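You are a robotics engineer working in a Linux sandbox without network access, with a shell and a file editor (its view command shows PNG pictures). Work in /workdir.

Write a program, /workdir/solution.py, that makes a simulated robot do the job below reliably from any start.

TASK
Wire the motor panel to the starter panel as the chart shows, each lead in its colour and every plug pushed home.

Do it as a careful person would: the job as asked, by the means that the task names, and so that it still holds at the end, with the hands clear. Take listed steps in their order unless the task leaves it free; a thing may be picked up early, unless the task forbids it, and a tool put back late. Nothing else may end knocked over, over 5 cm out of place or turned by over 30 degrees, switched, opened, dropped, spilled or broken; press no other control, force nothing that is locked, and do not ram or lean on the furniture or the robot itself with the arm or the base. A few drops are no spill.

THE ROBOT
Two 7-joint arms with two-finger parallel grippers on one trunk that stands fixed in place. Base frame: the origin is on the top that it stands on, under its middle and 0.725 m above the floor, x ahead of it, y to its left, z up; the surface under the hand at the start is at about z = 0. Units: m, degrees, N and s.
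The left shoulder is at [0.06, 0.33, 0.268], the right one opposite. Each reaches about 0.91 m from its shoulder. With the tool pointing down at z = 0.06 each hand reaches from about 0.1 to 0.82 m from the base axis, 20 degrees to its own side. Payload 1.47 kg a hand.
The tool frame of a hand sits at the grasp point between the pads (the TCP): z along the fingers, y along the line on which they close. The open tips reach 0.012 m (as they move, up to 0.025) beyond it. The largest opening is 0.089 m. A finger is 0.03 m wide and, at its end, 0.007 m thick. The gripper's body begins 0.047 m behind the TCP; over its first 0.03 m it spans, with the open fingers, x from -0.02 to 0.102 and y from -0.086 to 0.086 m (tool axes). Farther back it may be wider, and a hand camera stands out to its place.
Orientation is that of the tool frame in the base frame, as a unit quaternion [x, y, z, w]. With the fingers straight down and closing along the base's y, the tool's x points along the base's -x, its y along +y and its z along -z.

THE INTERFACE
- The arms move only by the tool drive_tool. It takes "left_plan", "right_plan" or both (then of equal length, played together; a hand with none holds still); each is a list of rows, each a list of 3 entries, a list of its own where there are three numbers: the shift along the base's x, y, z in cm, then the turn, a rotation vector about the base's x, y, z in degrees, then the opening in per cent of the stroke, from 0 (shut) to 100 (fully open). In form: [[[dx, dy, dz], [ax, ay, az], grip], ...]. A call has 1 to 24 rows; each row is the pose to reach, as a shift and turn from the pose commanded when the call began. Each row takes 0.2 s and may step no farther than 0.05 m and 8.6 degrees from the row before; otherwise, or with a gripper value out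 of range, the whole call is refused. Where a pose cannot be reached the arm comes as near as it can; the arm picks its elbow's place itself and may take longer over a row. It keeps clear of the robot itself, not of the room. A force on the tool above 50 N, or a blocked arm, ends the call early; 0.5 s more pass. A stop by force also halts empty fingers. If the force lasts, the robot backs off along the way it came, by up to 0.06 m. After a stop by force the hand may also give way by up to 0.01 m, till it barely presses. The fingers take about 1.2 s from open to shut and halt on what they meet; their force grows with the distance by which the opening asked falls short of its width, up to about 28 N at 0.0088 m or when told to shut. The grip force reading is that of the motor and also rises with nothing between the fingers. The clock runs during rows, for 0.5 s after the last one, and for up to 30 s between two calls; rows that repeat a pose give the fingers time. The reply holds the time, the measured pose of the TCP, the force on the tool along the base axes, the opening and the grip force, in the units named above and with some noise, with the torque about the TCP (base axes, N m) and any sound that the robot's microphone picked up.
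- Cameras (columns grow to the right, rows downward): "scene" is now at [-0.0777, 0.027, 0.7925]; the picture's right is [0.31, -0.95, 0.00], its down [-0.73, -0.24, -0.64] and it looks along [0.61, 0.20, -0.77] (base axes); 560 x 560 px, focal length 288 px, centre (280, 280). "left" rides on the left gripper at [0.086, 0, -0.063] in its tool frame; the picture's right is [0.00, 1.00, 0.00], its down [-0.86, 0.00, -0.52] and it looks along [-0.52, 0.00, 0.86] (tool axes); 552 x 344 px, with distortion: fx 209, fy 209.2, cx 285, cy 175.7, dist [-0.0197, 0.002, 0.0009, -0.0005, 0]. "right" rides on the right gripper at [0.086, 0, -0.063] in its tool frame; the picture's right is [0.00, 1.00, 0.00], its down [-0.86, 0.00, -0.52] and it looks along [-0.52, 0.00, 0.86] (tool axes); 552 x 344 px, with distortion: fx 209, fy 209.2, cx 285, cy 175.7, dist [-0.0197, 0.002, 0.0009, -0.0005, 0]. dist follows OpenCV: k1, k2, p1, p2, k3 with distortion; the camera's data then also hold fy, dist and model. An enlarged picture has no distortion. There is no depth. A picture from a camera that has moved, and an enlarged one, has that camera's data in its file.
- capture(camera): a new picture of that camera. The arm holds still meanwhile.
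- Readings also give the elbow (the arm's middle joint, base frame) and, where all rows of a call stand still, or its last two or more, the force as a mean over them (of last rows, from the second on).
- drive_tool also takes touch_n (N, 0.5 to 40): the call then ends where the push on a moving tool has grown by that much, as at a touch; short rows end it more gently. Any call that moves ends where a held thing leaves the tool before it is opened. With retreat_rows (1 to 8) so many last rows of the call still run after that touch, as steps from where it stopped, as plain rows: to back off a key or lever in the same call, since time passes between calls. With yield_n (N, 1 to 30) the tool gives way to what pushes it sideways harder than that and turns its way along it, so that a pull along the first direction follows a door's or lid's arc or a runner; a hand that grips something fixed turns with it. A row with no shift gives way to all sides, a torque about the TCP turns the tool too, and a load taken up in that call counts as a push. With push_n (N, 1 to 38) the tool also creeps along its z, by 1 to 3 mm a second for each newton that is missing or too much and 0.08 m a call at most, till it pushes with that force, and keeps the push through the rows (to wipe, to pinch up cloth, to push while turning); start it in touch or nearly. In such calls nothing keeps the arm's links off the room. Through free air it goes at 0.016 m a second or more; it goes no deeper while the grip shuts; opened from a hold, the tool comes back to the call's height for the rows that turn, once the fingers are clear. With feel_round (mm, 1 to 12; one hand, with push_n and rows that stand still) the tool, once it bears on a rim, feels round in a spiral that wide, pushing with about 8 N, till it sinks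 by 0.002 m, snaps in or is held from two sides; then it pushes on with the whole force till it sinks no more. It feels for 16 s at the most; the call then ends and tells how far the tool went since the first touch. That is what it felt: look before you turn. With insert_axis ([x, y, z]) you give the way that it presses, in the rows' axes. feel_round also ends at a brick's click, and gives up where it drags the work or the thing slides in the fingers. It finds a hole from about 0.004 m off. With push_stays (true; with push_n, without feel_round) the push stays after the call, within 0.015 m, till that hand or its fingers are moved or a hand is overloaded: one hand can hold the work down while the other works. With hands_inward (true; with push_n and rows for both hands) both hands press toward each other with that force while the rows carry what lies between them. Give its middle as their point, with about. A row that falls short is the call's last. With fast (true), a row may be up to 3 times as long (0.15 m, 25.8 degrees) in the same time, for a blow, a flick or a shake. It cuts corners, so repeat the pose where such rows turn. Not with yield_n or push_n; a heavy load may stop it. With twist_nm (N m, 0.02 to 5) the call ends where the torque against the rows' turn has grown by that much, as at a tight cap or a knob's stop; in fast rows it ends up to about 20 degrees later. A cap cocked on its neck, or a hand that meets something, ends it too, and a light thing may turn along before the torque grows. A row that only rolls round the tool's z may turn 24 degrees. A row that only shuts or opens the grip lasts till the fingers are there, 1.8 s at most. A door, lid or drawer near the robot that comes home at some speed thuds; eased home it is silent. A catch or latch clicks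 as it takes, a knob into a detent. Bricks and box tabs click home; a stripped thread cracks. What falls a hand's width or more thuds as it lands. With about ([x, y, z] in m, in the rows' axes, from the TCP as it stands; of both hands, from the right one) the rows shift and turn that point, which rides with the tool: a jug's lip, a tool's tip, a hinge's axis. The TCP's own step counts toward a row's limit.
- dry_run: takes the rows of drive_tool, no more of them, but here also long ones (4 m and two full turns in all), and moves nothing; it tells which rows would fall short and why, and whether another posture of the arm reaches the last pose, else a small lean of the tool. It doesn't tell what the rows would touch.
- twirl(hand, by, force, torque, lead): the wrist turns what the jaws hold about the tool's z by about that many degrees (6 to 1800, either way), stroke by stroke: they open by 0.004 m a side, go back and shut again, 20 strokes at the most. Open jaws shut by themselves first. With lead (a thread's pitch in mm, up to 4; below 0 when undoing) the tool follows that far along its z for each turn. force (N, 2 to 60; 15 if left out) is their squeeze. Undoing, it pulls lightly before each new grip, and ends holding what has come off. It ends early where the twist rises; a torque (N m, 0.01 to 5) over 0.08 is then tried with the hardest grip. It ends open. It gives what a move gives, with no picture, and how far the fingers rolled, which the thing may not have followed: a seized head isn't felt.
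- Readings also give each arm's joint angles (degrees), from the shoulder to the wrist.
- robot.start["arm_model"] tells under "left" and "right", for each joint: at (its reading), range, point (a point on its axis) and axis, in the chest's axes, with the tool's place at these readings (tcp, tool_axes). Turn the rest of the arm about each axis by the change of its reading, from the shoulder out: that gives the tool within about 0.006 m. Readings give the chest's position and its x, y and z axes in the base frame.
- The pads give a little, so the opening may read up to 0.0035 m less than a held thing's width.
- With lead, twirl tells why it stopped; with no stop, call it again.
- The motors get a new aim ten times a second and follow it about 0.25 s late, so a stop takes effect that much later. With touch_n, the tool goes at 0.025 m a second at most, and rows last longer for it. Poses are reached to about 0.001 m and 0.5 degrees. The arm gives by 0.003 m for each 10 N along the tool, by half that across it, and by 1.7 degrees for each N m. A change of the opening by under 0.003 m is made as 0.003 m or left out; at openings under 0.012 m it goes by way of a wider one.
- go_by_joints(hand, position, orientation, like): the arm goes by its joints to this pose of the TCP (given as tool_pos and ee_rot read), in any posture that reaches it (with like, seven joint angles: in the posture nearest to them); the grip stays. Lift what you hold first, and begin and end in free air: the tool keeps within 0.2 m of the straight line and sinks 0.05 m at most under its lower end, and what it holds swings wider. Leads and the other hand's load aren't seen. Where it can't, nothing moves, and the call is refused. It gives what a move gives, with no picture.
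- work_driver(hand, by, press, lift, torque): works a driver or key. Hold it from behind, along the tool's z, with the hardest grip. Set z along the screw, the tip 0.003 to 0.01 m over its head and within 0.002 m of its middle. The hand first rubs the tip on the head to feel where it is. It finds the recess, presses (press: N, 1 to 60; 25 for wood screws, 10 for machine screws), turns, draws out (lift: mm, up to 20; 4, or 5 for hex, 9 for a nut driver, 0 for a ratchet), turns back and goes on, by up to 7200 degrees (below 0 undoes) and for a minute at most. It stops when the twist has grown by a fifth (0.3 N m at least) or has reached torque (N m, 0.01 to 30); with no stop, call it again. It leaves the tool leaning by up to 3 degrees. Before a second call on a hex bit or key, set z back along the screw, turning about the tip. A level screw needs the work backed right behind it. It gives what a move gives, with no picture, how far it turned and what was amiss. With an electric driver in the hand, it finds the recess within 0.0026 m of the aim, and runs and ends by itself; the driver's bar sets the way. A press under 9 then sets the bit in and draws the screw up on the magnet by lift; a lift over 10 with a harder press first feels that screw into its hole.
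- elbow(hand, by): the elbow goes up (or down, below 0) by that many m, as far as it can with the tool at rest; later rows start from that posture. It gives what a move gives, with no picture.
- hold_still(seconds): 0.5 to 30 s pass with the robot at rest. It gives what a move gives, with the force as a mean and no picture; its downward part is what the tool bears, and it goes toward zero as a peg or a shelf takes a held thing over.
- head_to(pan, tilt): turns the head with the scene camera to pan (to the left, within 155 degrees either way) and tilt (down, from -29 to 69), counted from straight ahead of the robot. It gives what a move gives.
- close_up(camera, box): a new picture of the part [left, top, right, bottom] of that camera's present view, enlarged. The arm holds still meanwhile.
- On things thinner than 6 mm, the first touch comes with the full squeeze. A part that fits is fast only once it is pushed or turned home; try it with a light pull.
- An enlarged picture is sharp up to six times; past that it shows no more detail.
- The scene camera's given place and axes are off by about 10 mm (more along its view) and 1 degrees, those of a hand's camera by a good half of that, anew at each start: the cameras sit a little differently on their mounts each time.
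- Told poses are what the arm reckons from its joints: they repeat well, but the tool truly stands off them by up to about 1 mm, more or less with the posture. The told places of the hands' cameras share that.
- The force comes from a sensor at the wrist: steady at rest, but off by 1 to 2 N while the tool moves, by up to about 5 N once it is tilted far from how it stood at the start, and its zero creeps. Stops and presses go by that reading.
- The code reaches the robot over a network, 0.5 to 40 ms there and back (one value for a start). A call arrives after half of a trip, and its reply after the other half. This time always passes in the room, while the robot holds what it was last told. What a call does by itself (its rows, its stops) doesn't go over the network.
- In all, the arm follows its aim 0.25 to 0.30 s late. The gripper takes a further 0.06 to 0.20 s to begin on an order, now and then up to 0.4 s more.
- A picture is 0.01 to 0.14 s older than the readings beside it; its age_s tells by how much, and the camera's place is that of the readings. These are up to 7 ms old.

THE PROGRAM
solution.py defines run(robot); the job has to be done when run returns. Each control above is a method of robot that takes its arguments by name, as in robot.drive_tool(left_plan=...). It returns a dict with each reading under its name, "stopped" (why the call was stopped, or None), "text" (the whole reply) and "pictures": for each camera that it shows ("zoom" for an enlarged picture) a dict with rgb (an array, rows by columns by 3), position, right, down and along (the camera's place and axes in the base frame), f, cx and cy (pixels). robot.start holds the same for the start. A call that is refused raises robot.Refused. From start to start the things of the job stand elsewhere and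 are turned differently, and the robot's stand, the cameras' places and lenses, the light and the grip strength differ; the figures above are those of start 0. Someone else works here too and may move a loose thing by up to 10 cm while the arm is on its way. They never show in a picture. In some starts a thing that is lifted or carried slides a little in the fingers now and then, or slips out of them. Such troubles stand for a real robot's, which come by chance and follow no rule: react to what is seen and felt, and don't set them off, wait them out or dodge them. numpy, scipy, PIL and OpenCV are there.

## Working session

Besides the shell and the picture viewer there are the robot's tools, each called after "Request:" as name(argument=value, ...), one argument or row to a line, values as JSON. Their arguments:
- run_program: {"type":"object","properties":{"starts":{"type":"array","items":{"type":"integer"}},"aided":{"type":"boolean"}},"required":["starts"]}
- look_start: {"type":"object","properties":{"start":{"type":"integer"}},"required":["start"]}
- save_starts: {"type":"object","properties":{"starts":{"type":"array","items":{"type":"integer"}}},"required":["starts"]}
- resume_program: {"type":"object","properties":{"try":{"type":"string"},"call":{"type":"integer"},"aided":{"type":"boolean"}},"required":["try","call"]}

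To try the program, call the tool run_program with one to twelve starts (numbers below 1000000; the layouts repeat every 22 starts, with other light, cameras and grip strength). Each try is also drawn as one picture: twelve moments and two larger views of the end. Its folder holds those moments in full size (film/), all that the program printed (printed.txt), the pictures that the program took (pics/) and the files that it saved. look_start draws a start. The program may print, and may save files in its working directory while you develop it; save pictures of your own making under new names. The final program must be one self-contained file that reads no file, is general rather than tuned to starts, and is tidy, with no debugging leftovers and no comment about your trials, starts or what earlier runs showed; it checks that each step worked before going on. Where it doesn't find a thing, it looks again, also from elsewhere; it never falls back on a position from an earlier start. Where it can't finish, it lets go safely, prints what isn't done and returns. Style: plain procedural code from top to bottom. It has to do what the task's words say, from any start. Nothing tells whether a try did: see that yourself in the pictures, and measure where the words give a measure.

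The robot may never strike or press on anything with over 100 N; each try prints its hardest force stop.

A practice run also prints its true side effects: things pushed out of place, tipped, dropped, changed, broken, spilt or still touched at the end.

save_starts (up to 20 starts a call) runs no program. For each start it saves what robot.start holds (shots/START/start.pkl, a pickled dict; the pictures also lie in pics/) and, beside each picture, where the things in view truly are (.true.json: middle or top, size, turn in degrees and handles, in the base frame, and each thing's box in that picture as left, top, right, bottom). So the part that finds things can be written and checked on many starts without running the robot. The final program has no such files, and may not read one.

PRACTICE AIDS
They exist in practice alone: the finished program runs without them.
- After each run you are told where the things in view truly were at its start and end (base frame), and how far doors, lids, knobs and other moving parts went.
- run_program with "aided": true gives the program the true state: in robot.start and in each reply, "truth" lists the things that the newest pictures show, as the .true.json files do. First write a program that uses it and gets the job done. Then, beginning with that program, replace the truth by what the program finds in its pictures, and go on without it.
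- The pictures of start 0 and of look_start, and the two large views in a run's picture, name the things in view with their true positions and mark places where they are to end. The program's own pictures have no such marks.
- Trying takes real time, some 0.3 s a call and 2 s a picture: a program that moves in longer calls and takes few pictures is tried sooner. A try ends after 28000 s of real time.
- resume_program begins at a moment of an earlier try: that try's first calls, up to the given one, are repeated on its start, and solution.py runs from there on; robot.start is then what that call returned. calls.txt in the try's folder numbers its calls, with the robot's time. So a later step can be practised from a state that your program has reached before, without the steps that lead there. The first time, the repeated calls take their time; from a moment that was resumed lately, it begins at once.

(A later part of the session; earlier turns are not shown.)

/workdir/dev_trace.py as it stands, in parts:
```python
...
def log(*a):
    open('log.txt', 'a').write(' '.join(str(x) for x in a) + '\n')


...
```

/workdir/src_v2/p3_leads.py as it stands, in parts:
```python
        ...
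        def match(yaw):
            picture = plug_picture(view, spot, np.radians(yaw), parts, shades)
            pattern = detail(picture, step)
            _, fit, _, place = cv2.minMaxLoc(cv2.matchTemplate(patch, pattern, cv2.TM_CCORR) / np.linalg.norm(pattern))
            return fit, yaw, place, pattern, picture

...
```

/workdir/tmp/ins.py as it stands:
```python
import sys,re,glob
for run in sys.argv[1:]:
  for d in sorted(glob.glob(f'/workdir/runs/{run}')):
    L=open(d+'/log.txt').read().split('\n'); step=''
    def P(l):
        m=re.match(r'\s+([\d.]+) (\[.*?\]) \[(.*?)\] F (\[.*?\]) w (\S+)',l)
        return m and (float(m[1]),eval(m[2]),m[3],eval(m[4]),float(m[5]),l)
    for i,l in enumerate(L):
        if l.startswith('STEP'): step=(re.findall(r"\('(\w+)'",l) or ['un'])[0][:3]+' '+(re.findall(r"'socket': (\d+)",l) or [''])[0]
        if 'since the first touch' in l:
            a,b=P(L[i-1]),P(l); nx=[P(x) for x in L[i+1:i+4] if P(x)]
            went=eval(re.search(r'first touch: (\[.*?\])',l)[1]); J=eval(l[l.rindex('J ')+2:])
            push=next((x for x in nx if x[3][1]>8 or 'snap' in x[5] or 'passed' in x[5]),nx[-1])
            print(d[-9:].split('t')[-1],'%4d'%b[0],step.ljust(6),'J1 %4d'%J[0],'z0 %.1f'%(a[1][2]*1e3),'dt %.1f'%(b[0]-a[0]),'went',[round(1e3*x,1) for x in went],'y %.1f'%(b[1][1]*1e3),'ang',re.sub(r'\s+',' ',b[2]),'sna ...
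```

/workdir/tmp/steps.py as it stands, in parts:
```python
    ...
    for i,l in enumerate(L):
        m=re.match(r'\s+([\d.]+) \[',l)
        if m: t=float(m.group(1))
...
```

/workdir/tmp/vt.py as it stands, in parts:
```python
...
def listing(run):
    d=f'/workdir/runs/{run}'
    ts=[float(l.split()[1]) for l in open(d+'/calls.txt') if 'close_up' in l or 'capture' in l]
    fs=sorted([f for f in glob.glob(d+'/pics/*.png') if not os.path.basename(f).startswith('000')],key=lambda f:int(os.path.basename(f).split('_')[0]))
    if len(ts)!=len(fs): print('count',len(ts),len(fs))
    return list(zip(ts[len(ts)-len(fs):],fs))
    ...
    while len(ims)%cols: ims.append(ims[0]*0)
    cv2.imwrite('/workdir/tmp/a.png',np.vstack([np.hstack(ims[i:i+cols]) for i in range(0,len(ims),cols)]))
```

```bash
cd /workdir && cat > tmp/st.sh <<'EOF'
#!/bin/bash
cd /workdir; r=$1; shift
for s in "$@"; do python tmp/steps.py ${r}_start$s; done | sed -E 's/ ! proud \[[^]]*\]/ V/g; s/! posture/P/g; s/socket /s/; s/landing /L/; s/,buried / b/; s/colour //; s/([0-9]\.[0-9]{3})[0-9]+/\1/g; s/(\.[0-9]{3})[0-9]+/\1/g; s/! press /p/g; s/! second push/2nd/g; s/! lay/lay/; s/ +/ /g' | cut -c1-200
EOF
chmod +x tmp/st.sh; tmp/st.sh 019 11 12 14 15 19 20
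```

```text
== 019_start11
1 L28 t35 brown,.524,.199,-2,s13,L.534,.299 lay 15 1 [-0.052 0.034] f S
2 L72 t99 brown,.622,.336,-90,s6 f t 2nd t V p6 p13
3 L136 t190 green,.415,.129,-3,s7,L.359,.3 lay 55 -1 [-0.014 0.06 ] f S t V p6 t p13 p7
4 L196 t295 green,.344,.331,-113,s0 f S t V p6 t p0 t p13 p7
5 L271 t404 yellow,.122,.057,13,s9,L.387,.3 lay 15 -1 [0.028 0.055] f S V p0 t p9 p7
6 L331 t508 yellow,.395,.34 ,-105,s1 f S t V p1 t p0 t p9
7 L394 t602 point .749,.35 ,pose -78.999,0,black,L.49 ,.299 bFalse t P -113.7 V p1 t p9 t
8 L447 t697 point .224,.382,pose -79.0,15,grey,L.436,.299 bTrue t P -81.8 V p1 t
9 L492 t764 point .627,.31 ,pose -76.999,0,grey,L.456,.299 bFalse t V
10 L525 t828 grey,.518,.267,-90,s11,L.456,.299 lay 55 1 [-0.061 -0.007] f S 2nd heard: snap t
11 L559 t895 grey,.5,.289,-80,s4 f S t
12 L587 t928 black,.519,.37 ,-103,s12,L.49 ,.299 lay 15 -1 [0.028 0.055] f S
13 L614 t981 black,.492,.325,-88,s5 f S
14 L640 t1014 point .685,.351,pose -95.0,0,red,L.421,.299 bTrue t
15 L667 t1064 red,.451,.372,-107,s10,L.421,.299 lay 55 -1 [-0.014 0.06 ] f S
16 L694 t1117 red,.43,.28,-78,s2 f S t
17 L718 t1151 point .598,.365,pose -72.999,0,blue,L.343,.3 bTrue t
18 L742 t1200 blue,.362,.323,-85,s8,L.343,.3 lay 15 -1 [0.028 0.055] f S t |sv5
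19 L777 t1270 un 8,blue,s8,L.403,.3,missed by .07 POP lay 15 0 [0.028 0.111] f S t
20 L809 t1326 un 8,blue,s8,L.363,.3,missed by -.072 POP lay 15 0 [0.028 0.053] f S
21 L836 t1374 blue,.373,.316,-90,s3 f S t V p5 t p4 t p2 t p3 t p11 p10 p8
== 019_start12
1 L28 t32 green,.436,.176,-5,s7,L.349,.3 lay 15 1 [-0.052 0.034] f S |sv5
2 L75 t119 un 7,green,s7,L.369,.3,missed by .07 POP lay 15 0 [-0.052 0.09 ] f 2nd t V p7 t
3 L124 t207 green,.377,.235,-71,s0 f S t V p0 t p7 t
4 L181 t279 red,.737,.182,7,s10,L.422,.3 lay 55 1 [-0.061 -0.007] f S t V p0 t p10 p7 t
5 L242 t389 red,.392,.299,-93,s2 f S t V p2 t p0 t p10
6 L307 t487 point .272,.428,pose -106.5,0,yellow,L.388,.3 bFalse P -107.0 V p2 t p10 t
7 L363 t582 yellow,.491,.37 ,-97,s9,L.388,.3 lay 15 -1 [0.028 0.055] t 2nd P -67.6 V p2 t p9
8 L427 t704 yellow,.375,.333,-93,s9,L.388,.3 lay 55 -1 [-0.014 0.06 ] f S V p9 |sv5
9 L483 t815 un 9,yellow,s9,L.408,.3,missed by .07 POP lay 55 0 [-0.014 0.116] f S V p9
10 L523 t893 yellow,.412,.269,-115,s1 f S t V p1 t p9
11 L576 t971 point .279,.343,pose -89.0,5,grey,L.456,.3 bTrue t P -115.8 V p1 t
12 L620 t1052 grey,.47 ,.295,-85,s11,L.456,.3 lay 55 -1 [-0.014 0.06 ] f S V p1 t p11 t |sv5
13 L682 t1171 un 11,grey,s11,L.476,.3,missed by .07 POP lay 55 0 [-0.014 0.116] f S V p11 t
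14 L733 t1260 un 11,grey,s11,L.496,.3,missed by -.088 POP lay 55 0 [-0.014 0.045] f S V p11
15 L773 t1340 grey,.505,.278,-97,s4 f S t V p4 t
16 L814 t1401 point .684,.265,pose -166.5,0,brown,L.474,.3 bTrue t V p4 t
17 L857 t1475 brown,.496,.336,-88,s13,L.524,.3 lay 15 -1 [0.028 0.055] f S V p4 t p13
18 L908 t1569 brown,.529,.338,-90,s6 f S t V p6 p13
19 L957 t1643 point .674,.282,pose -96.0,0,blue,L.334,.3 bTrue t V p6 p13 t
20 L1007 t1734 blue,.392,.281,-45,s8,L.334,.3 lay 55 1 [-0.061 -0.007] f S V p6 p8
21 L1057 t1824 blue,.405,.335,-71,s3 f S t V p3 t p8
22 L1104 t1898 point .867,.292,pose -98.0,-25,black,L.54,.3 bFalse t
== 019_start14
1 L28 t36 brown,.524,.151,3,s13,L.496,.301 lay 55 1 [-0.061 -0.007] f S 2nd heard: snap |sv5
2 L82 t139 un 13,brown,s13,L.496,.301,missed by .07 POP lay 55 0 [-0.061 0.049] f S
3 L110 t200 brown,.457,.28 ,-94,s6 f S t
4 L144 t239 grey,.324,.128,-4,s11,L.467,.301 lay 15 1 [-0.052 0.034] f S
5 L171 t292 grey,.512,.314,-93,s4 f S t
6 L203 t330 green,.39 ,.207,18,s7,L.331,.301 lay 55 -1 [-0.014 0.06 ] f S
7 L230 t382 green,.314,.276,-80,s0 f S t
8 L260 t416 point .584,.381,pose -8.0,0,blue,L.355,.301 bTrue t
9 L291 t469 blue,.376,.339,-92,s8,L.355,.301 lay 15 -1 [0.028 0.055] f S
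10 L329 t532 un 8,blue,s8,L.375,.301,missed by -.099 POP lay 15 0 [ 0.028 -0.025] f S |sv5
11 L369 t610 un 8,blue,s8,L.395,.301,missed by .07 POP lay 15 0 [0.028 0.031] f S
12 L407 t673 blue,.363,.309,-88,s3 f t 2nd t V p6 p4 t p3 t p0 t p13 p11 p8 p7
13 L525 t858 point .669,.365,pose -84.499,0,red,L.423,.301 bTrue t SLIP V p6 p4 p3 t p0 t p13 p11 p8 t p7
14 L634 t1032 red,.382,.288,100,s10,L.423,.301 lay 55 1 [-0.061 -0.007] f S V p6 t p4 t p3 p0 t p13 p11 t p10 p8 p7
15 L756 t1247 red,.476,.36 ,-109,s2 f S t V p2 t p10
16 L805 t1324 point .773,.371,pose -89.5,-5,black,L.512,.301 bFalse t V p2 t p10
17 L853 t1413 point .728,.305,pose -181.5,0,black,L.512,.301 bFalse t P -107.3 V p2 t
18 L894 t1489 black,.533,.356,-102,s12,L.512,.301 lay 15 -1 [0.028 0.055] f S V p12
19 L934 t1566 black,.52 ,.313,-83,s5 f S t V p5 t
20 L971 t1627 point .19,.38,pose -95.0,25,yellow,L.439,.301 bFalse t P -72.0 V p5 |sv5
21 L1012 t1701 point .666,.257,pose -22.0,0,yellow,L.439,.301 bTrue t V p5
22 L1050 t1777 yellow,.458,.316,-88,s9,L.439,.301 lay 55 -1 [-0.014 0.06 ] f S t
== 019_start15
1 L28 t34 brown,.535,.157,4,s13,L.495,.299 lay 15 1 [-0.052 0.034] f S
2 L72 t98 brown,.565,.35 ,-105,s6 f 2nd t V p6 t p13
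3 L136 t193 yellow,.205,.103,33,s9,L.468,.299 <: the force on the tool pass> lay 55 1 [-0.061 -0.007] SLIP ! not inserted V p6 t p13
4 L195 t282 yellow,.441,.334,-97,s9,L.468,.299 lay 15 -1 [0.028 0.055] f S V p6 t p13 p9
5 L255 t394 yellow,.445,.349,-97,s1 f t 2nd V p1 p9 |sv5
6 L320 t497 un 9,yellow,s9,L.448,.299,missed by -.196 POP lay 15 0 [ 0.028 -0.06 ] f S V p9 P -67.5 |sv5
7 L380 t612 un 9,yellow,s9,L.368,.299,missed by .07 POP lay 15 0 [ 0.028 -0.004] f S V
8 L410 t676 yellow,.374,.352,-87,s1 f t 2nd t V p1 t
9 L462 t750 point .754,.364,pose -79.0,0,black,L.491,.299 bFalse t V p1 t
10 L507 t826 black,.515,.355,-90,s12,L.491,.299 lay 15 -1 [0.028 0.055] f 2nd t P 79.2 V p1 p12
11 L566 t945 black,.496,.308,-81,s5 f S t V p5 p12 t
12 L619 t1018 point .363,.372,pose -8.5,0,green,L.45 ,.299 bTrue t P -100.7 V p12 S t
13 L664 t1101 green,.478,.338,-92,s7,L.33 ,.299 lay 55 -1 [-0.014 0.06 ] t 2nd t V p7 t
14 L711 t1204 green,.321,.251,-83,s0 t 2nd V p0 p7 S
15 L769 t1299 un 7,green,s7,L.4,.299,missed by -.169 POP lay 55 0 [-0.014 -0.06 ] f 2nd t V p7 t |sv5
16 L830 t1419 un 7,green,s7,L.35 ,.299,missed by .07 lay 55 0 [-0.014 -0.004] f S V |sv5 |sv5
17 L887 t1531 un 7,green,s7,L.35 ,.299,missed by .07 POP lay 55 0 [-0.014 0.052] f S
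18 L914 t1585 green,.346,.268,-80,s0 f S t
19 L942 t1619 point .36 ,.333,pose -102.5,0,grey,L.426,.299 bTrue t P -69.9
20 L972 t1672 grey,.447,.31 ,-78,s11,L.426,.299 lay 15 -1 [0.028 0.055] f S
21 L1008 t1730 grey,.416,.3,-87,s4 f S t P -73.4
22 L1036 t1768 point .573,.352,pose -59.5,0,blue,L.384,.299 bTrue t
== 019_start19
1 L28 t34 brown,.536,.139,5,s13,L.524,.3 lay 55 1 [-0.061 -0.007] f S
2 L55 t92 brown,.493,.303,-94,s6 f S t
3 L89 t131 grey,.326,.169,-13,s11,L.486,.3 lay 15 1 [-0.052 0.034] f S t
4 L116 t183 grey,.527,.354,-106,s4 f S t
5 L148 t220 green,.388,.188,4,s7,L.33,.3 lay 55 -1 [-0.014 0.06 ] f S t
6 L175 t269 green,.338,.287,-103,s0 f S t
7 L205 t305 point .225,.456,pose -88.5,10,yellow,L.388,.3 bFalse
8 L227 t330 point .237,.459,pose -107.5,10,yellow,L.388,.3 bFalse
9 L249 t356 point .209,.457,pose -53.999,10,yellow,L.388,.3 bFalse
10 L271 t381 point .252,.45 ,pose -141.0,10,yellow,L.388,.3 bFalse
11 L302 t436 point .583,.321,pose -122.0,0,yellow,L.388,.3 bTrue t
12 L332 t488 yellow,.413,.345,-88,s9,L.388,.3 lay 15 -1 [0.028 0.055] f S
13 L359 t540 yellow,.392,.319,-92,s1 f S t
14 L387 t575 point .688,.373,pose -84.0,0,red,L.422,.3 bTrue t SLIP
15 L412 t615 red,.672,.326,82,s10,L.422,.3 lay 55 1 [-0.061 -0.007] f S 2nd heard: snap t
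16 L446 t680 red,.394,.275,-87,s2 f S t P -108.4
17 L474 t721 point .612,.371,pose -62.999,0,blue,L.354,.3 bTrue t P 79.2
18 L502 t772 blue,.377,.345,-93,s8,L.354,.3 lay 15 -1 [0.028 0.055] f S
19 L529 t824 blue,.336,.271,-78,s3 f S t P -68.3
20 L555 t862 point .704,.272,pose -51.499,0,black,L.47,.3 bFalse t P 67.7
21 L580 t910 black,.492,.331,-85,s12,L.47,.3 lay 55 -1 [-0.014 0.06 ] f S
22 L607 t961 black,.431,.381,-131,s5 f S t
== 019_start20
1 L28 t35 green,.432,.218,13,s7,L.358,.301 lay 15 1 [-0.052 0.034] f S t |sv5
2 L73 t123 un 7,green,s7,L.378,.301,missed by .07 POP lay 15 0 [-0.052 0.09 ] f S t
3 L101 t176 green,.38 ,.217,-66,s0 f S t
4 L135 t212 blue,.629,.157,23,s8,L.342,.301 lay 55 1 [-0.061 -0.007] f S |sv5
5 L179 t290 un 8,blue,s8,L.362,.301,missed by .07 POP lay 55 0 [-0.061 0.049] f S t 2nd heard: snap
6 L210 t347 blue,.367,.272,-81,s3 f S t
7 L242 t383 red,.726,.121,-4,s10,L.4,.301 lay 15 1 [-0.052 0.034] f S t
8 L269 t436 red,.43 ,.309,-87,s2 f t 2nd t V p2 t p3 t p0 t p10 t p8 p7 t |sv3
9 L370 t588 point .488,.38 ,pose -92.0,0,brown,L.502,.301 bTrue t V p2 t p3 t p0 t p10 t p8 t p7 t
10 L462 t735 brown,.527,.276,-106,s13,L.502,.301 lay 55 1 [-0.061 -0.007] f S t P -97.1 V p2 t p3 t p0 t p13 t p10 t p8 t p7 t |sv5
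11 L578 t937 un 13,brown,s13,L.522,.301,missed by .07 POP lay 55 0 [-0.061 0.049] f S V p13 t |sv5
12 L634 t1037 un 13,brown,s13,L.502,.301,missed by -.046 POP lay 55 0 [-0.061 0.011] f S t V p13 t |sv5
13 L689 t1139 brown,.469,.298,-93,s6 f S V p6 t |sv5
14 L732 t1216 yellow,.126,.021,-13,s9,L.416,.301 lay 15 -1 [0.028 0.055] f S P -66.9 V p6 t p9 t
15 L784 t1311 yellow,.435,.324,-115,s1 f S t V p6 t p1 t p9 t |sv5
16 L846 t1418 point .269,.328,pose -95.0,10,grey,L.454,.301 bTrue t V p1 t p9 t P -66.4 |sv5
17 L899 t1525 grey,.467,.325,-96,s11,L.454,.301 lay 55 -1 [-0.014 0.06 ] f S V p1 t p11 t
18 L949 t1621 grey,.447,.318,-90,s4 f S t V p4 t p11 t |sv5
19 L999 t1707 point .589,.275,pose -21.5,0,black,L.478,.301 bFalse t V p4 t p11 t |sv5
20 L1040 t1781 point .792,.198,pose 63.0,10,black,L.478,.301 bFalse t V p4 t |sv5
21 L1070 t1836 point .598,.288,pose -4.5,0,black,L.478,.301 bFalse t V |sv5
22 L1091 t1872 point .609,.297,pose -79.5,0,black,L.478,.301 bFalse t
```

```bash
cd /workdir && python tmp/ins.py '019_*' > tmp/ins.txt; wc -l tmp/ins.txt; grep -v 'S$' tmp/ins.txt
```

```text
197 tmp/ins.txt
1   79 gre 7  J1    4 z0 69.3 dt 4.0 went [0.4, -6.8, 1.6] y 101.9 ang -0. -3. -1.  | y 101.5 F 23 -
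1  207 un 7   J1    3 z0 70.7 dt 11.0 went [0.7, -8.7, 3.0] y 98.4 ang  0. -5. -2.  | y 99.3 F 25 -
1  488 un 10  J1   16 z0 70.1 dt 3.9 went [0.1, -6.9, 1.6] y 102.5 ang  0. -3. -1.  | y 102.9 F 24 -
11  125 bro 6  J1   51 z0 73.2 dt 3.6 went [0.6, -7.7, 1.6] y 105.9 ang  0. -1. -0.  | y 101.4 F 24 -
11  872 gre 11 J1   28 z0 69.2 dt 4.8 went [0.1, -7.9, 2.6] y 101.9 ang -0. -4. -1.  | y 103.1 F 24 -
12  165 un 7   J1   13 z0 70.4 dt 4.5 went [0.2, -7.9, -0.6] y 108.1 ang  0. -2. 0.  | y 107.5 F 23 -
12  643 yel 9  J1   71 z0 71.7 dt 18.0 went [-0.7, -0.1, 0.7] y 107.7 ang  0. -0. 1.  | y 93.1 F 20 -
14   82 bro 13 J1   14 z0 70.8 dt 3.7 went [-0.2, -10.4, 1.6] y 105.2 ang  0. -3. -1.  | y 104.5 F 24 -
14  698 blu 3  J1  105 z0 69.5 dt 3.9 went [-0.2, -10.7, 1.9] y 103.1 ang  0. -2. -0.  | y 102.7 F 24 -
15  129 bro 6  J1   57 z0 73.8 dt 8.9 went [-0.2, -11.2, -4.8] y 101.3 ang  1. -3. -1.  | y 101.4 F 25 -
15  418 yel 1  J1   62 z0 71.3 dt 6.9 went [0.3, -5.1, -5.3] y 107.8 ang  1. -1. 0.  | y 106.4 F 24 -
15  701 yel 1  J1   12 z0 74.7 dt 7.8 went [0.2, -7.8, -4.4] y 104.6 ang -0. -3. -0.  | y 104.9 F 23 -
15  874 bla 12 J1   -1 z0 69.6 dt 5.2 went [0.3, -7.9, 2.3] y 101.8 ang -0. -4. -2.  | y 102.4 F 23 -
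15 1160 gre 7  J1   26 z0 69.9 dt 17.7 went [0.3, -4.8, 2.5] y 105.8 ang  0. -1. -1.  | y 105.3 F 24 -
15 1238 gre 0  J1   36 z0 69.8 dt 17.9 went [-0.4, -0.4, 0.6] y 110.8 ang  0. -0. -0.  | y 110.8 F 10 -
15 1350 un 7   J1   27 z0 70.7 dt 12.5 went [0.2, -9.8, 4.8] y 101.7 ang  0. -6. -0.  | y 103.4 F 24 -
19  657 red 10 J1   41 z0 73.3 dt 7.3 went [-0.5, -10.1, -4.5] y 102.3 ang  0. -3. -0.  | y 102.4 F 25 -
2   77 gre 7  J1   12 z0 70.8 dt 3.7 went [0.3, -6.5, 1.3] y 102.3 ang -0. -2. -1.  | y 99.1 F 23 -
2  175 blu 8  J1   14 z0 71.6 dt 4.2 went [0.2, -9.2, 1.9] y 100.7 ang  0. -3. -2.  | y 101.1 F 24 -
2  273 un 8   J1   19 z0 71.3 dt 5.6 went [0.7, -8.5, 3.0] y 102.3 ang -0. -5. -1.  | y 104.2 F 25 -
2  655 red 2  J1   62 z0 74.4 dt 8.6 went [-0.1, -10.7, -4.0] y 102.3 ang  1. -3. -0.  | y 102.8 F 24 -
2 1540 un 11  J1   41 z0 71.6 dt 5.2 went [-1.1, -11.9, -0.2] y 102.8 ang  0. -3. -1.  | y 102.8 F 24 -
20  333 un 8   J1   12 z0 70.2 dt 5.6 went [2.0, -9.9, 2.8] y 107.0 ang  0. -2. 0.  | y 103.7 F 18 -
20  458 red 2  J1   23 z0 75.9 dt 4.8 went [2.2, -7.6, 1.8] y 107.1 ang -0. -2. 0.  | y 104.8 F 25 -
3  789 red 2  J1   14 z0 75.2 dt 7.3 went [-0.4, -3.1, 0.8] y 105.0 ang  0. -2. 0.  | y 103.5 F 23 -
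3 1485 bro 13 J1  176 z0 72.2 dt 10.4 went [-0.2, -4.5, -0.1] y 104.3 ang 0. 0. 0.  | y 103.3 F 1 -
7  900 red 2  J1  136 z0 70.8 dt 3.8 went [0.4, -6.8, 0.9] y 103.0 ang -0. -2. -0.  | y 102.5 F 24 -
8   78 gre 7  J1    5 z0 75.4 dt 5.4 went [2.2, -10.3, 1.9] y 103.2 ang  0. -2. -0.  | y 100.9 F 24 -
8  892 blu 3  J1   53 z0 70.6 dt 7.0 went [1.6, -13.0, 0.1] y 98.8 ang -0. -5. 1.  | y 100.2 F 24 -
8 1437 yel 1  J1   61 z0 71.5 dt 5.5 went [3.4, -11.8, 0.6] y 100.3 ang -0. -3. -0.  | y 100.0 F 24 -
8 1575 red 10 J1   16 z0 70.5 dt 3.7 went [1.7, -12.0, 0.5] y 105.0 ang  0. -3. -0.  | y 104.9 F 24 -
```

```bash
cd /workdir && cat > tmp/vi.py <<'EOF'
import sys
from vt import listing
import cv2,numpy as np
# usage: vi.py run cols scale n s:t ...  : the n insertion close-ups from time t on, cropped
run,cols,sc,n=sys.argv[1],int(sys.argv[2]),float(sys.argv[3]),int(sys.argv[4]); ims=[]
for a in sys.argv[5:]:
    s,t=a.split(':'); L=listing(f'{run}_start{s}'); i=max(k for k,x in enumerate(L) if x[0]<float(t)-1.5)
    for tt,f in L[i:i+n]:
        im=cv2.imread(f); h,w=im.shape[:2]; im=cv2.resize(im,(552,345))[:,146:406]
        im=np.uint8(255*(im/255.)**0.7)
        im=cv2.resize(im,None,fx=sc,fy=sc,interpolation=cv2.INTER_AREA); cv2.putText(im,'%s %d'%(s,tt),(3,14),0,0.5,(255,0,255),1); ims.append(im)
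while len(ims)%cols: ims.append(ims[0]*0)
cv2.imwrite('/workdir/tmp/a.png',np.vstack([np.hstack(ims[i:i+cols]) for i in range(0,len(ims),cols)]))
EOF
cd tmp; python vi.py 019 9 0.8 3 1:79 1:488 11:125 14:698 15:129 2:655 3:789 20:458 8:892 8:1437 15:418 7:900
```

```text
(no output)
```

View /workdir/tmp/a.png

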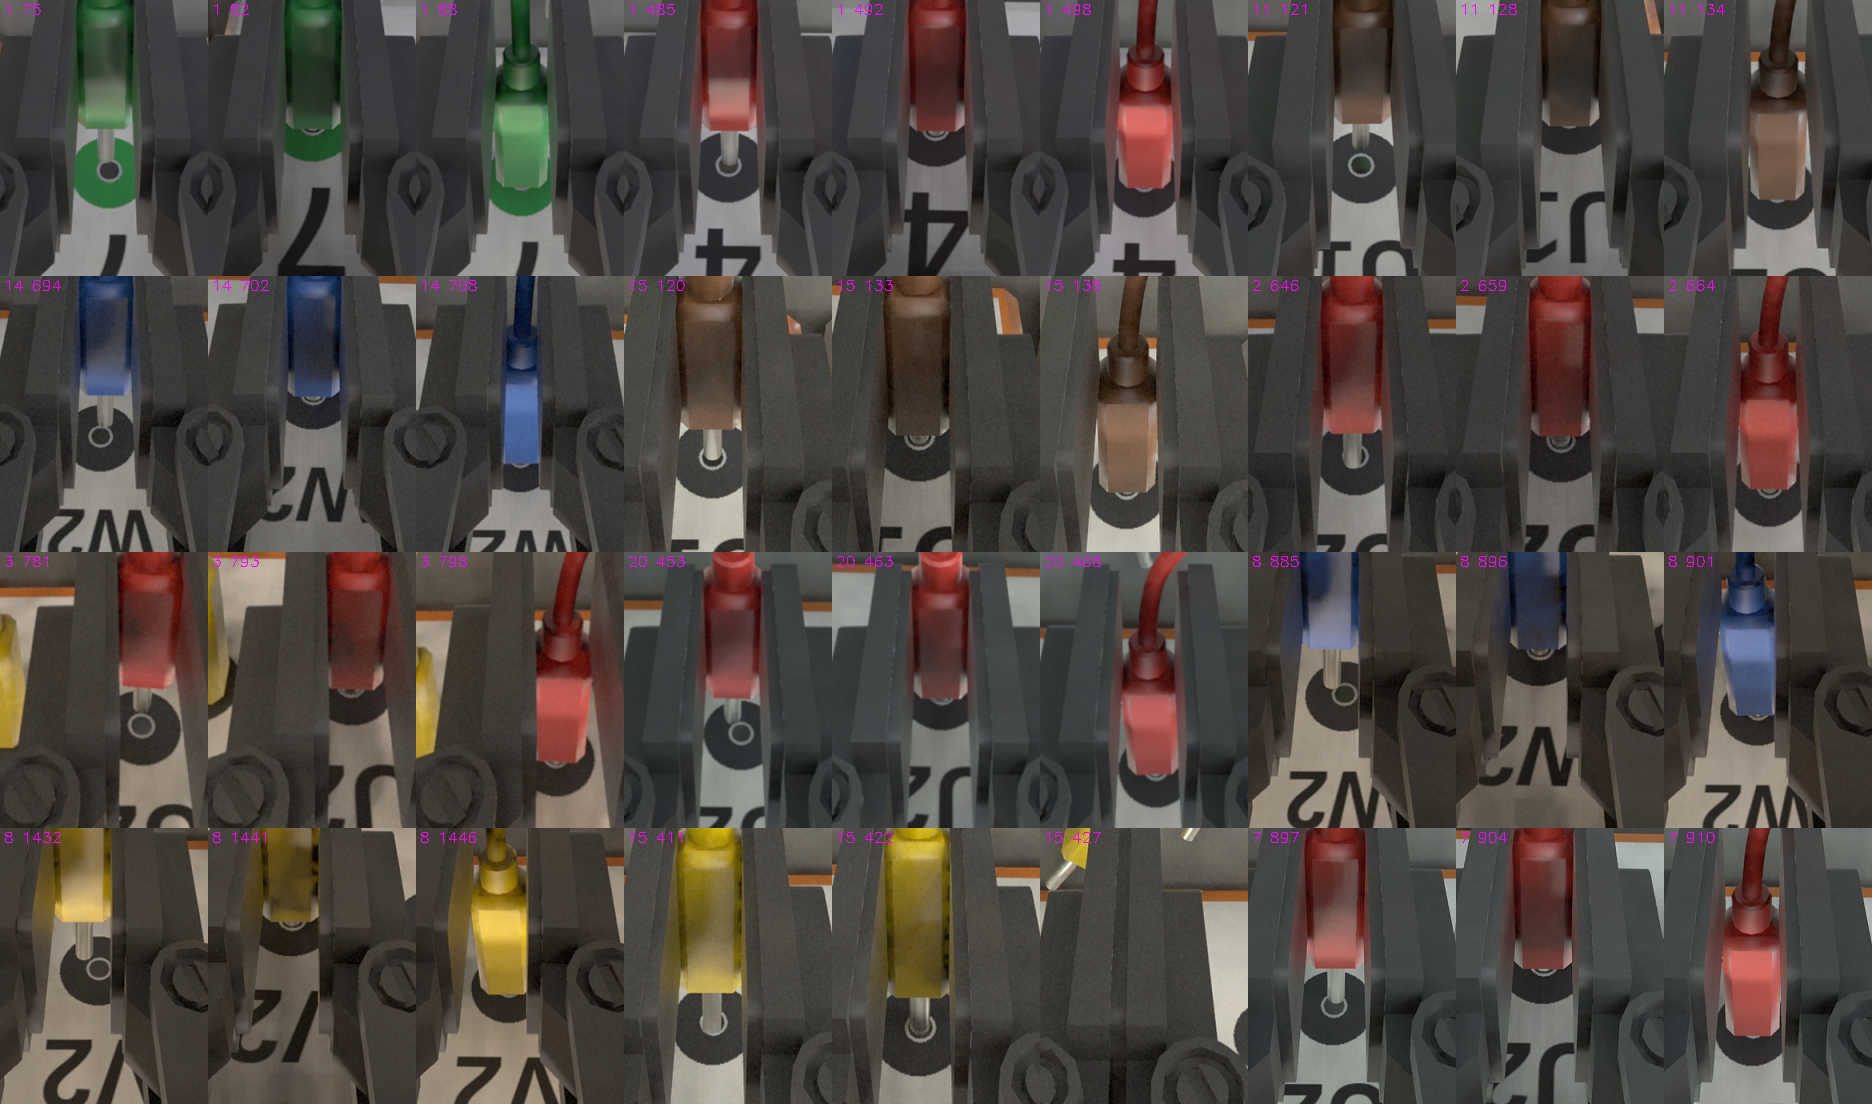

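```bash
cd /workdir && cat > tmp/lg.py <<'EOF'
import sys,re
# usage: lg.py run s:t0:t1 ...
for a in sys.argv[2:]:
    s,t0,t1=a.split(':'); t=0; print('==',a)
    for l in open(f'/workdir/runs/{sys.argv[1]}_start{s}/log.txt'):
        m=re.match(r'\s+([\d.]+) \[',l)
        if m: t=float(m[1])
        if float(t0)<=t<=float(t1):
            l=re.sub(r"stopped in row . \(left hand\): the force on the tool changed by as much as was asked[^\]]*",'TOUCH',l)
            l=re.sub(r"'stopped in row . \(left hand\): it sank[^\]]*",'SANK',l).replace('the left tool went since the first touch: ','')
            l=re.sub(r"left hand out of reach, approached as far as the arm can: ",'OOR ',l)
            print(re.sub(r' +',' ',l.rstrip())[:220])
EOF
python tmp/lg.py 019 14:690:722 14:768:790 11:118:165 2:644:680
```

```text
== 14:690:722
 692.3 [0.3686, 0.1378, 0.1446] [-0. -0. -0.] F [-0.3, 0.0, -0.4] w 0.0125 J [88, -23, -55, 145, -24, 52, 141]
 693.3 [0.3688, 0.1277, 0.0905] [-0. 0. 0.] F [-0.6, 0.2, -0.5] w 0.0125 J [97, -12, -65, 148, -17, 38, 136]
 694.7 [0.3699, 0.1211, 0.0695] [ 0. -0. -0.] F [-0.3, -0.2, -0.2] w 0.0125 J [103, -3, -70, 148, -6, 33, 129]
 698.6 [0.3689, 0.1031, 0.0706] [ 0. -2. -0.] F [-0.4, 1.2, 0.0] w 0.0125 ['[-0.0002, -0.0107, 0.0019]', SANK] J [105, 2, -68, 145, 2, 35, 126]
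 699.4 [0.3687, 0.104, 0.0699] [ 0. -0. -0.] F [-0.9, 2.0, 0.6] w 0.0125 J [104, 1, -68, 146, 2, 34, 125]
 702.3 [0.3688, 0.1027, 0.0693] [ 1. -1. -1.] F [-3.4, 24.0, 10.3] w 0.0125 J [104, 3, -68, 145, 4, 35, 124]
 703.6 [0.3687, 0.1028, 0.0692] [ 0. -1. -0.] F [-0.6, 0.1, -0.2] w 0.0125 ["TOUCH] J [104, 2, -67, 146, 3, 34, 125]
 704.8 [0.3689, 0.1029, 0.07] [-0. 0. -0.] F [-0.4, -0.1, -0.1] w 0.0215 J [104, 1, -68, 146, 2, 33, 125]
 706.4 [0.3691, 0.1286, 0.0697] [-0. -0. 0.] F [-0.4, -0.1, -0.2] w 0.0215 J [100, -5, -68, 149, -9, 33, 130]
 708.0 [0.3688, 0.1297, 0.0693] [ 0. -0. 0.] F [-0.3, 2.5, -0.2] w 0.0085 J [100, -5, -68, 149, -10, 33, 130]
 711.0 [0.3692, 0.1287, 0.0676] [ 0. -1. -0.] F [-2.4, 23.7, 6.1] w 0.0085 J [101, -3, -68, 148, -7, 34, 129]
 714.0 [0.3692, 0.1283, 0.0676] [ 1. -1. -0.] F [-1.8, 29.4, 8.5] w 0.0085 J [101, -3, -68, 148, -6, 34, 129]
! second push
 715.3 [0.3686, 0.1286, 0.0687] [ 0. -1. 0.] F [-0.1, 0.7, 0.0] w 0.0085 ["TOUCH] J [100, -4, -67, 149, -9, 33, 130]
 716.5 [0.3687, 0.128, 0.0703] [ 0. -0. 0.] F [-0.5, -0.1, -0.3] w 0.0208 J [99, -5, -67, 149, -10, 33, 131]
 718.0 [0.3693, 0.128, 0.0953] [-0. 0. 0.] F [-0.4, -0.1, -0.3] w 0.0208 J [94, -12, -62, 148, -17, 39, 136]
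 719.2 [0.3694, 0.1287, 0.1452] [-0. -0. -1.] F [-0.5, -0.1, -0.5] w 0.0208 J [90, -21, -56, 144, -22, 52, 140]
 720.4 [0.3685, 0.0198, 0.1876] [ 0. -5. 0.] F [-0.4, -0.2, -0.2] w 0.0887 J [98, -2, -51, 124, -6, 60, 140]
== 14:768:790
 769.1 [0.3698, 0.1313, 0.0699] [ 0. 0. -0.] F [0.1, 0.8, -0.1] w 0.0208 J [94, -5, -62, 149, -8, 33, 128]
 770.7 [0.3693, 0.1312, 0.0951] [0. 0. 0.] F [-0.3, -0.3, -0.5] w 0.0208 J [90, -12, -58, 148, -16, 39, 134]
 771.6 [0.3687, 0.1309, 0.1454] [ 0. -0. 0.] F [-0.4, -0.4, -0.3] w 0.0208 J [86, -21, -52, 144, -21, 51, 140]
! press 0
 773.6 [0.2676, 0.1282, 0.145] [ 0. -0. -0.] F [-0.4, -0.2, -0.4] w 0.0208 J [81, -36, -37, 158, -26, 56, 155]
 774.4 [0.2664, 0.1287, 0.1416] [-0. 0. 0.] F [-0.3, -0.2, -0.1] w 0.0208 J [81, -37, -37, 159, -26, 55, 155]
 777.9 [0.2671, 0.1284, 0.0706] [ 0. -0. -0.] F [-0.4, -0.1, -0.2] w 0.0208 J [83, -23, -44, 164, -27, 36, 154]
 779.2 [0.267, 0.1285, 0.0705] [ 0. -0. -0.] F [-0.5, -0.2, -0.2] w 0.0085 J [83, -23, -44, 164, -27, 36, 154]
 782.2 [0.2663, 0.1241, 0.0677] [ 1. -2. -0.] F [1.4, 23.7, 3.7] w 0.0085 J [85, -20, -44, 162, -25, 37, 154]
 783.9 [0.267, 0.1246, 0.0702] [ 0. 0. -0.] F [-0.9, 0.9, 0.5] w 0.0085 ["TOUCH] J [83, -22, -44, 163, -26, 36, 153]
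 785.3 [0.2671, 0.1246, 0.0702] [ 0. 0. -0.] F [-0.5, -0.1, -0.3] w 0.0208 J [83, -22, -44, 163, -26, 36, 153]
 786.9 [0.267, 0.1247, 0.0952] [ 0. -0. -0.] F [-0.3, -0.2, -0.5] w 0.0208 J [81, -27, -40, 162, -26, 43, 154]
 787.9 [0.2671, 0.1242, 0.1448] [ 0. -0. 0.] F [-0.6, -0.2, -0.3] w 0.0208 J [80, -36, -36, 158, -25, 55, 155]
! press 13
== 11:118:165
 119.1 [0.4692, 0.1363, 0.1436] [-0. -0. 0.] F [0.0, 0.1, -0.3] w 0.0123 J [47, 3, -21, 128, 1, 49, 114]
 120.0 [0.4696, 0.1261, 0.0944] [-0. -0. -0.] F [-0.3, 0.5, -0.1] w 0.0123 J [46, 10, -20, 130, 5, 41, 113]
 121.5 [0.4695, 0.1207, 0.0732] [ 0. 0. -0.] F [0.0, 0.2, -0.1] w 0.0123 J [50, 13, -23, 130, 8, 38, 111]
 125.1 [0.4696, 0.1059, 0.0747] [ 0. -1. -0.] F [0.2, 2.2, -0.1] w 0.0123 ['[0.0006, -0.0077, 0.0016]', SANK] J [51, 14, -22, 128, 8, 40, 113]
 125.8 [0.4695, 0.1061, 0.0745] [ 0. -0. -0.] F [0.2, 1.6, -0.9] w 0.0123 J [51, 14, -22, 128, 8, 39, 113]
 128.7 [0.4696, 0.1014, 0.0733] [ 0. -1. -1.] F [-3.8, 23.5, 5.8] w 0.0123 J [51, 15, -22, 127, 8, 40, 114]
 130.4 [0.4696, 0.1016, 0.0729] [-0. -0. -0.] F [0.9, 0.8, -2.4] w 0.0123 ["TOUCH] J [51, 15, -22, 128, 8, 39, 114]
 131.3 [0.4695, 0.1016, 0.0744] [-0. -0. 0.] F [0.1, 0.3, 0.0] w 0.0217 J [51, 14, -22, 128, 8, 39, 113]
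 132.9 [0.4691, 0.1283, 0.0705] [-0. 0. 0.] F [0.0, 0.1, 0.2] w 0.0217 J [49, 13, -23, 131, 8, 37, 110]
 134.2 [0.4697, 0.1275, 0.0707] [-0. 0. -0.] F [0.1, 0.2, 0.1] w 0.0123 J [49, 13, -22, 130, 9, 38, 110]
 137.2 [0.4702, 0.1197, 0.0682] [ 1. -1. -0.] F [-1.1, 23.6, 4.2] w 0.0127 J [50, 15, -23, 129, 7, 39, 113]
 140.1 [0.4701, 0.1167, 0.068] [ 1. -2. -1.] F [-2.9, 29.5, 4.7] w 0.0127 J [50, 15, -22, 128, 7, 40, 114]
! second push
 141.4 [0.47, 0.1167, 0.0682] [ 0. -2. -1.] F [-0.5, 0.3, 1.1] w 0.0127 ["TOUCH] J [50, 15, -22, 128, 7, 39, 114]
 142.5 [0.4699, 0.1167, 0.0681] [ 0. -2. -1.] F [-0.1, 0.2, -0.2] w 0.0217 J [50, 15, -22, 128, 7, 39, 114]
 144.1 [0.4698, 0.1167, 0.0925] [-0. -0. 0.] F [0.0, 0.2, -0.4] w 0.0217 J [50, 11, -23, 129, 6, 41, 113]
 145.0 [0.4691, 0.117, 0.1458] [ 0. 0. -0.] F [-0.1, 0.2, 0.0] w 0.0217 J [50, 5, -23, 126, 3, 50, 116]
 146.3 [0.3673, 0.0198, 0.1888] [ 0. -5. 0.] F [0.1, 0.0, -0.1] w 0.0887 J [60, -1, -13, 124, -4, 61, 140]
 149.2 [0.6322, 0.0192, 0.1886] [-0. -5. -0.] F [0.0, 0.1, 0.0] w 0.0887 J [40, 43, -18, 63, 8, 78, 115]
! proud [None, None, None, None, None, None, 5.2, None, None, None, None, None, None, 5.7]
! press 6
 152.4 [0.4695, 0.1272, 0.1454] [-0. -0. 0.] F [-0.1, 0.1, 0.0] w 0.0217 J [47, 4, -20, 127, 1, 49, 116]
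 153.1 [0.4702, 0.1287, 0.1431] [ 0. -0. -0.] F [0.0, 0.0, 0.1] w 0.0217 J [46, 4, -20, 127, 2, 49, 115]
 156.6 [0.4689, 0.1279, 0.0701] [0. 0. 0.] F [0.0, 0.3, 0.1] w 0.0217 J [45, 12, -19, 131, 7, 37, 112]
 157.9 [0.469, 0.1292, 0.0699] [0. 0. 0.] F [0.0, 2.8, 0.3] w 0.0084 J [45, 12, -19, 131, 6, 37, 112]
 160.8 [0.47, 0.1279, 0.0684] [ 1. -1. -0.] F [-1.0, 23.8, 3.2] w 0.0084 J [46, 13, -19, 130, 6, 38, 114]
 162.4 [0.4691, 0.1285, 0.0692] [-0. -0. 0.] F [0.2, 2.4, 0.2] w 0.0084 J [45, 13, -19, 131, 6, 37, 112]
 163.5 [0.4695, 0.1272, 0.0701] [-0. -0. 0.] F [0.0, 0.0, -0.1] w 0.0207 J [45, 13, -18, 131, 6, 37, 112]
== 2:644:680
 644.3 [0.3356, 0.1353, 0.1448] [-0. -0. 0.] F [-0.3, 0.2, 0.8] w 0.0127 J [59, -20, -24, 150, -11, 49, 134]
 645.3 [0.3354, 0.1252, 0.0944] [ 0. -0. -0.] F [-0.2, 0.2, 0.4] w 0.0124 J [60, -12, -24, 153, -8, 38, 133]
 646.7 [0.3337, 0.1196, 0.0744] [ 0. -0. -0.] F [0.5, 0.0, 0.6] w 0.0124 J [61, -8, -24, 154, -6, 33, 132]
 655.3 [0.3338, 0.1023, 0.0693] [ 1. -3. -0.] F [-0.5, 2.2, 1.0] w 0.0124 ['[-0.0001, -0.0107, -0.004]', SANK] J [62, -3, -21, 150, -6, 36, 137]
 656.1 [0.3341, 0.1034, 0.068] [ 0. -1. 0.] F [-0.5, -0.2, 1.1] w 0.0124 J [61, -4, -22, 151, -4, 33, 133]
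 659.0 [0.3339, 0.1028, 0.0679] [ 1. -1. -0.] F [-0.3, 23.9, 11.4] w 0.0124 J [61, -4, -22, 151, -4, 34, 133]
 660.7 [0.3341, 0.1032, 0.0683] [-0. -0. 0.] F [-0.7, -0.2, 1.0] w 0.0124 ["TOUCH] J [61, -4, -21, 152, -4, 32, 132]
 661.7 [0.3345, 0.1034, 0.0676] [-0. 0. -0.] F [-0.1, 0.1, 0.5] w 0.0216 J [61, -4, -22, 152, -2, 32, 131]
 663.2 [0.3342, 0.1265, 0.071] [0. 0. 0.] F [-0.4, 0.2, 0.4] w 0.0216 J [58, -8, -22, 155, -6, 32, 131]
 664.5 [0.3342, 0.1266, 0.0708] [-0. -0. 0.] F [-0.3, 0.4, 0.7] w 0.0124 J [58, -8, -22, 155, -6, 32, 131]
 667.5 [0.3338, 0.1214, 0.0688] [ 1. -1. -0.] F [0.3, 22.7, 5.4] w 0.0124 J [59, -6, -22, 153, -6, 34, 133]
 670.5 [0.3334, 0.1182, 0.0684] [ 1. -2. -0.] F [-0.4, 29.9, 7.2] w 0.0124 J [59, -5, -21, 152, -5, 34, 133]
! second push
 671.7 [0.3333, 0.1183, 0.0689] [ 1. -1. -0.] F [0.1, -0.5, 0.9] w 0.0124 ["TOUCH] J [58, -6, -21, 153, -6, 33, 133]
 672.8 [0.334, 0.1178, 0.0711] [ 0. -0. 0.] F [-0.6, 0.1, 0.4] w 0.0216 J [58, -6, -21, 154, -5, 33, 132]
 674.4 [0.3342, 0.1185, 0.0963] [ 0. 0. -0.] F [-0.4, -0.1, 0.4] w 0.0216 J [57, -11, -20, 153, -6, 38, 132]
 675.4 [0.3339, 0.119, 0.1446] [ 0. 0. -0.] F [-0.3, -0.1, 0.4] w 0.0216 J [56, -18, -18, 149, -7, 48, 134]
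 676.5 [0.3693, 0.0172, 0.19] [-0. -5. -0.] F [-0.5, 0.3, 0.3] w 0.0881 J [59, 0, -12, 123, -4, 61, 139]
```

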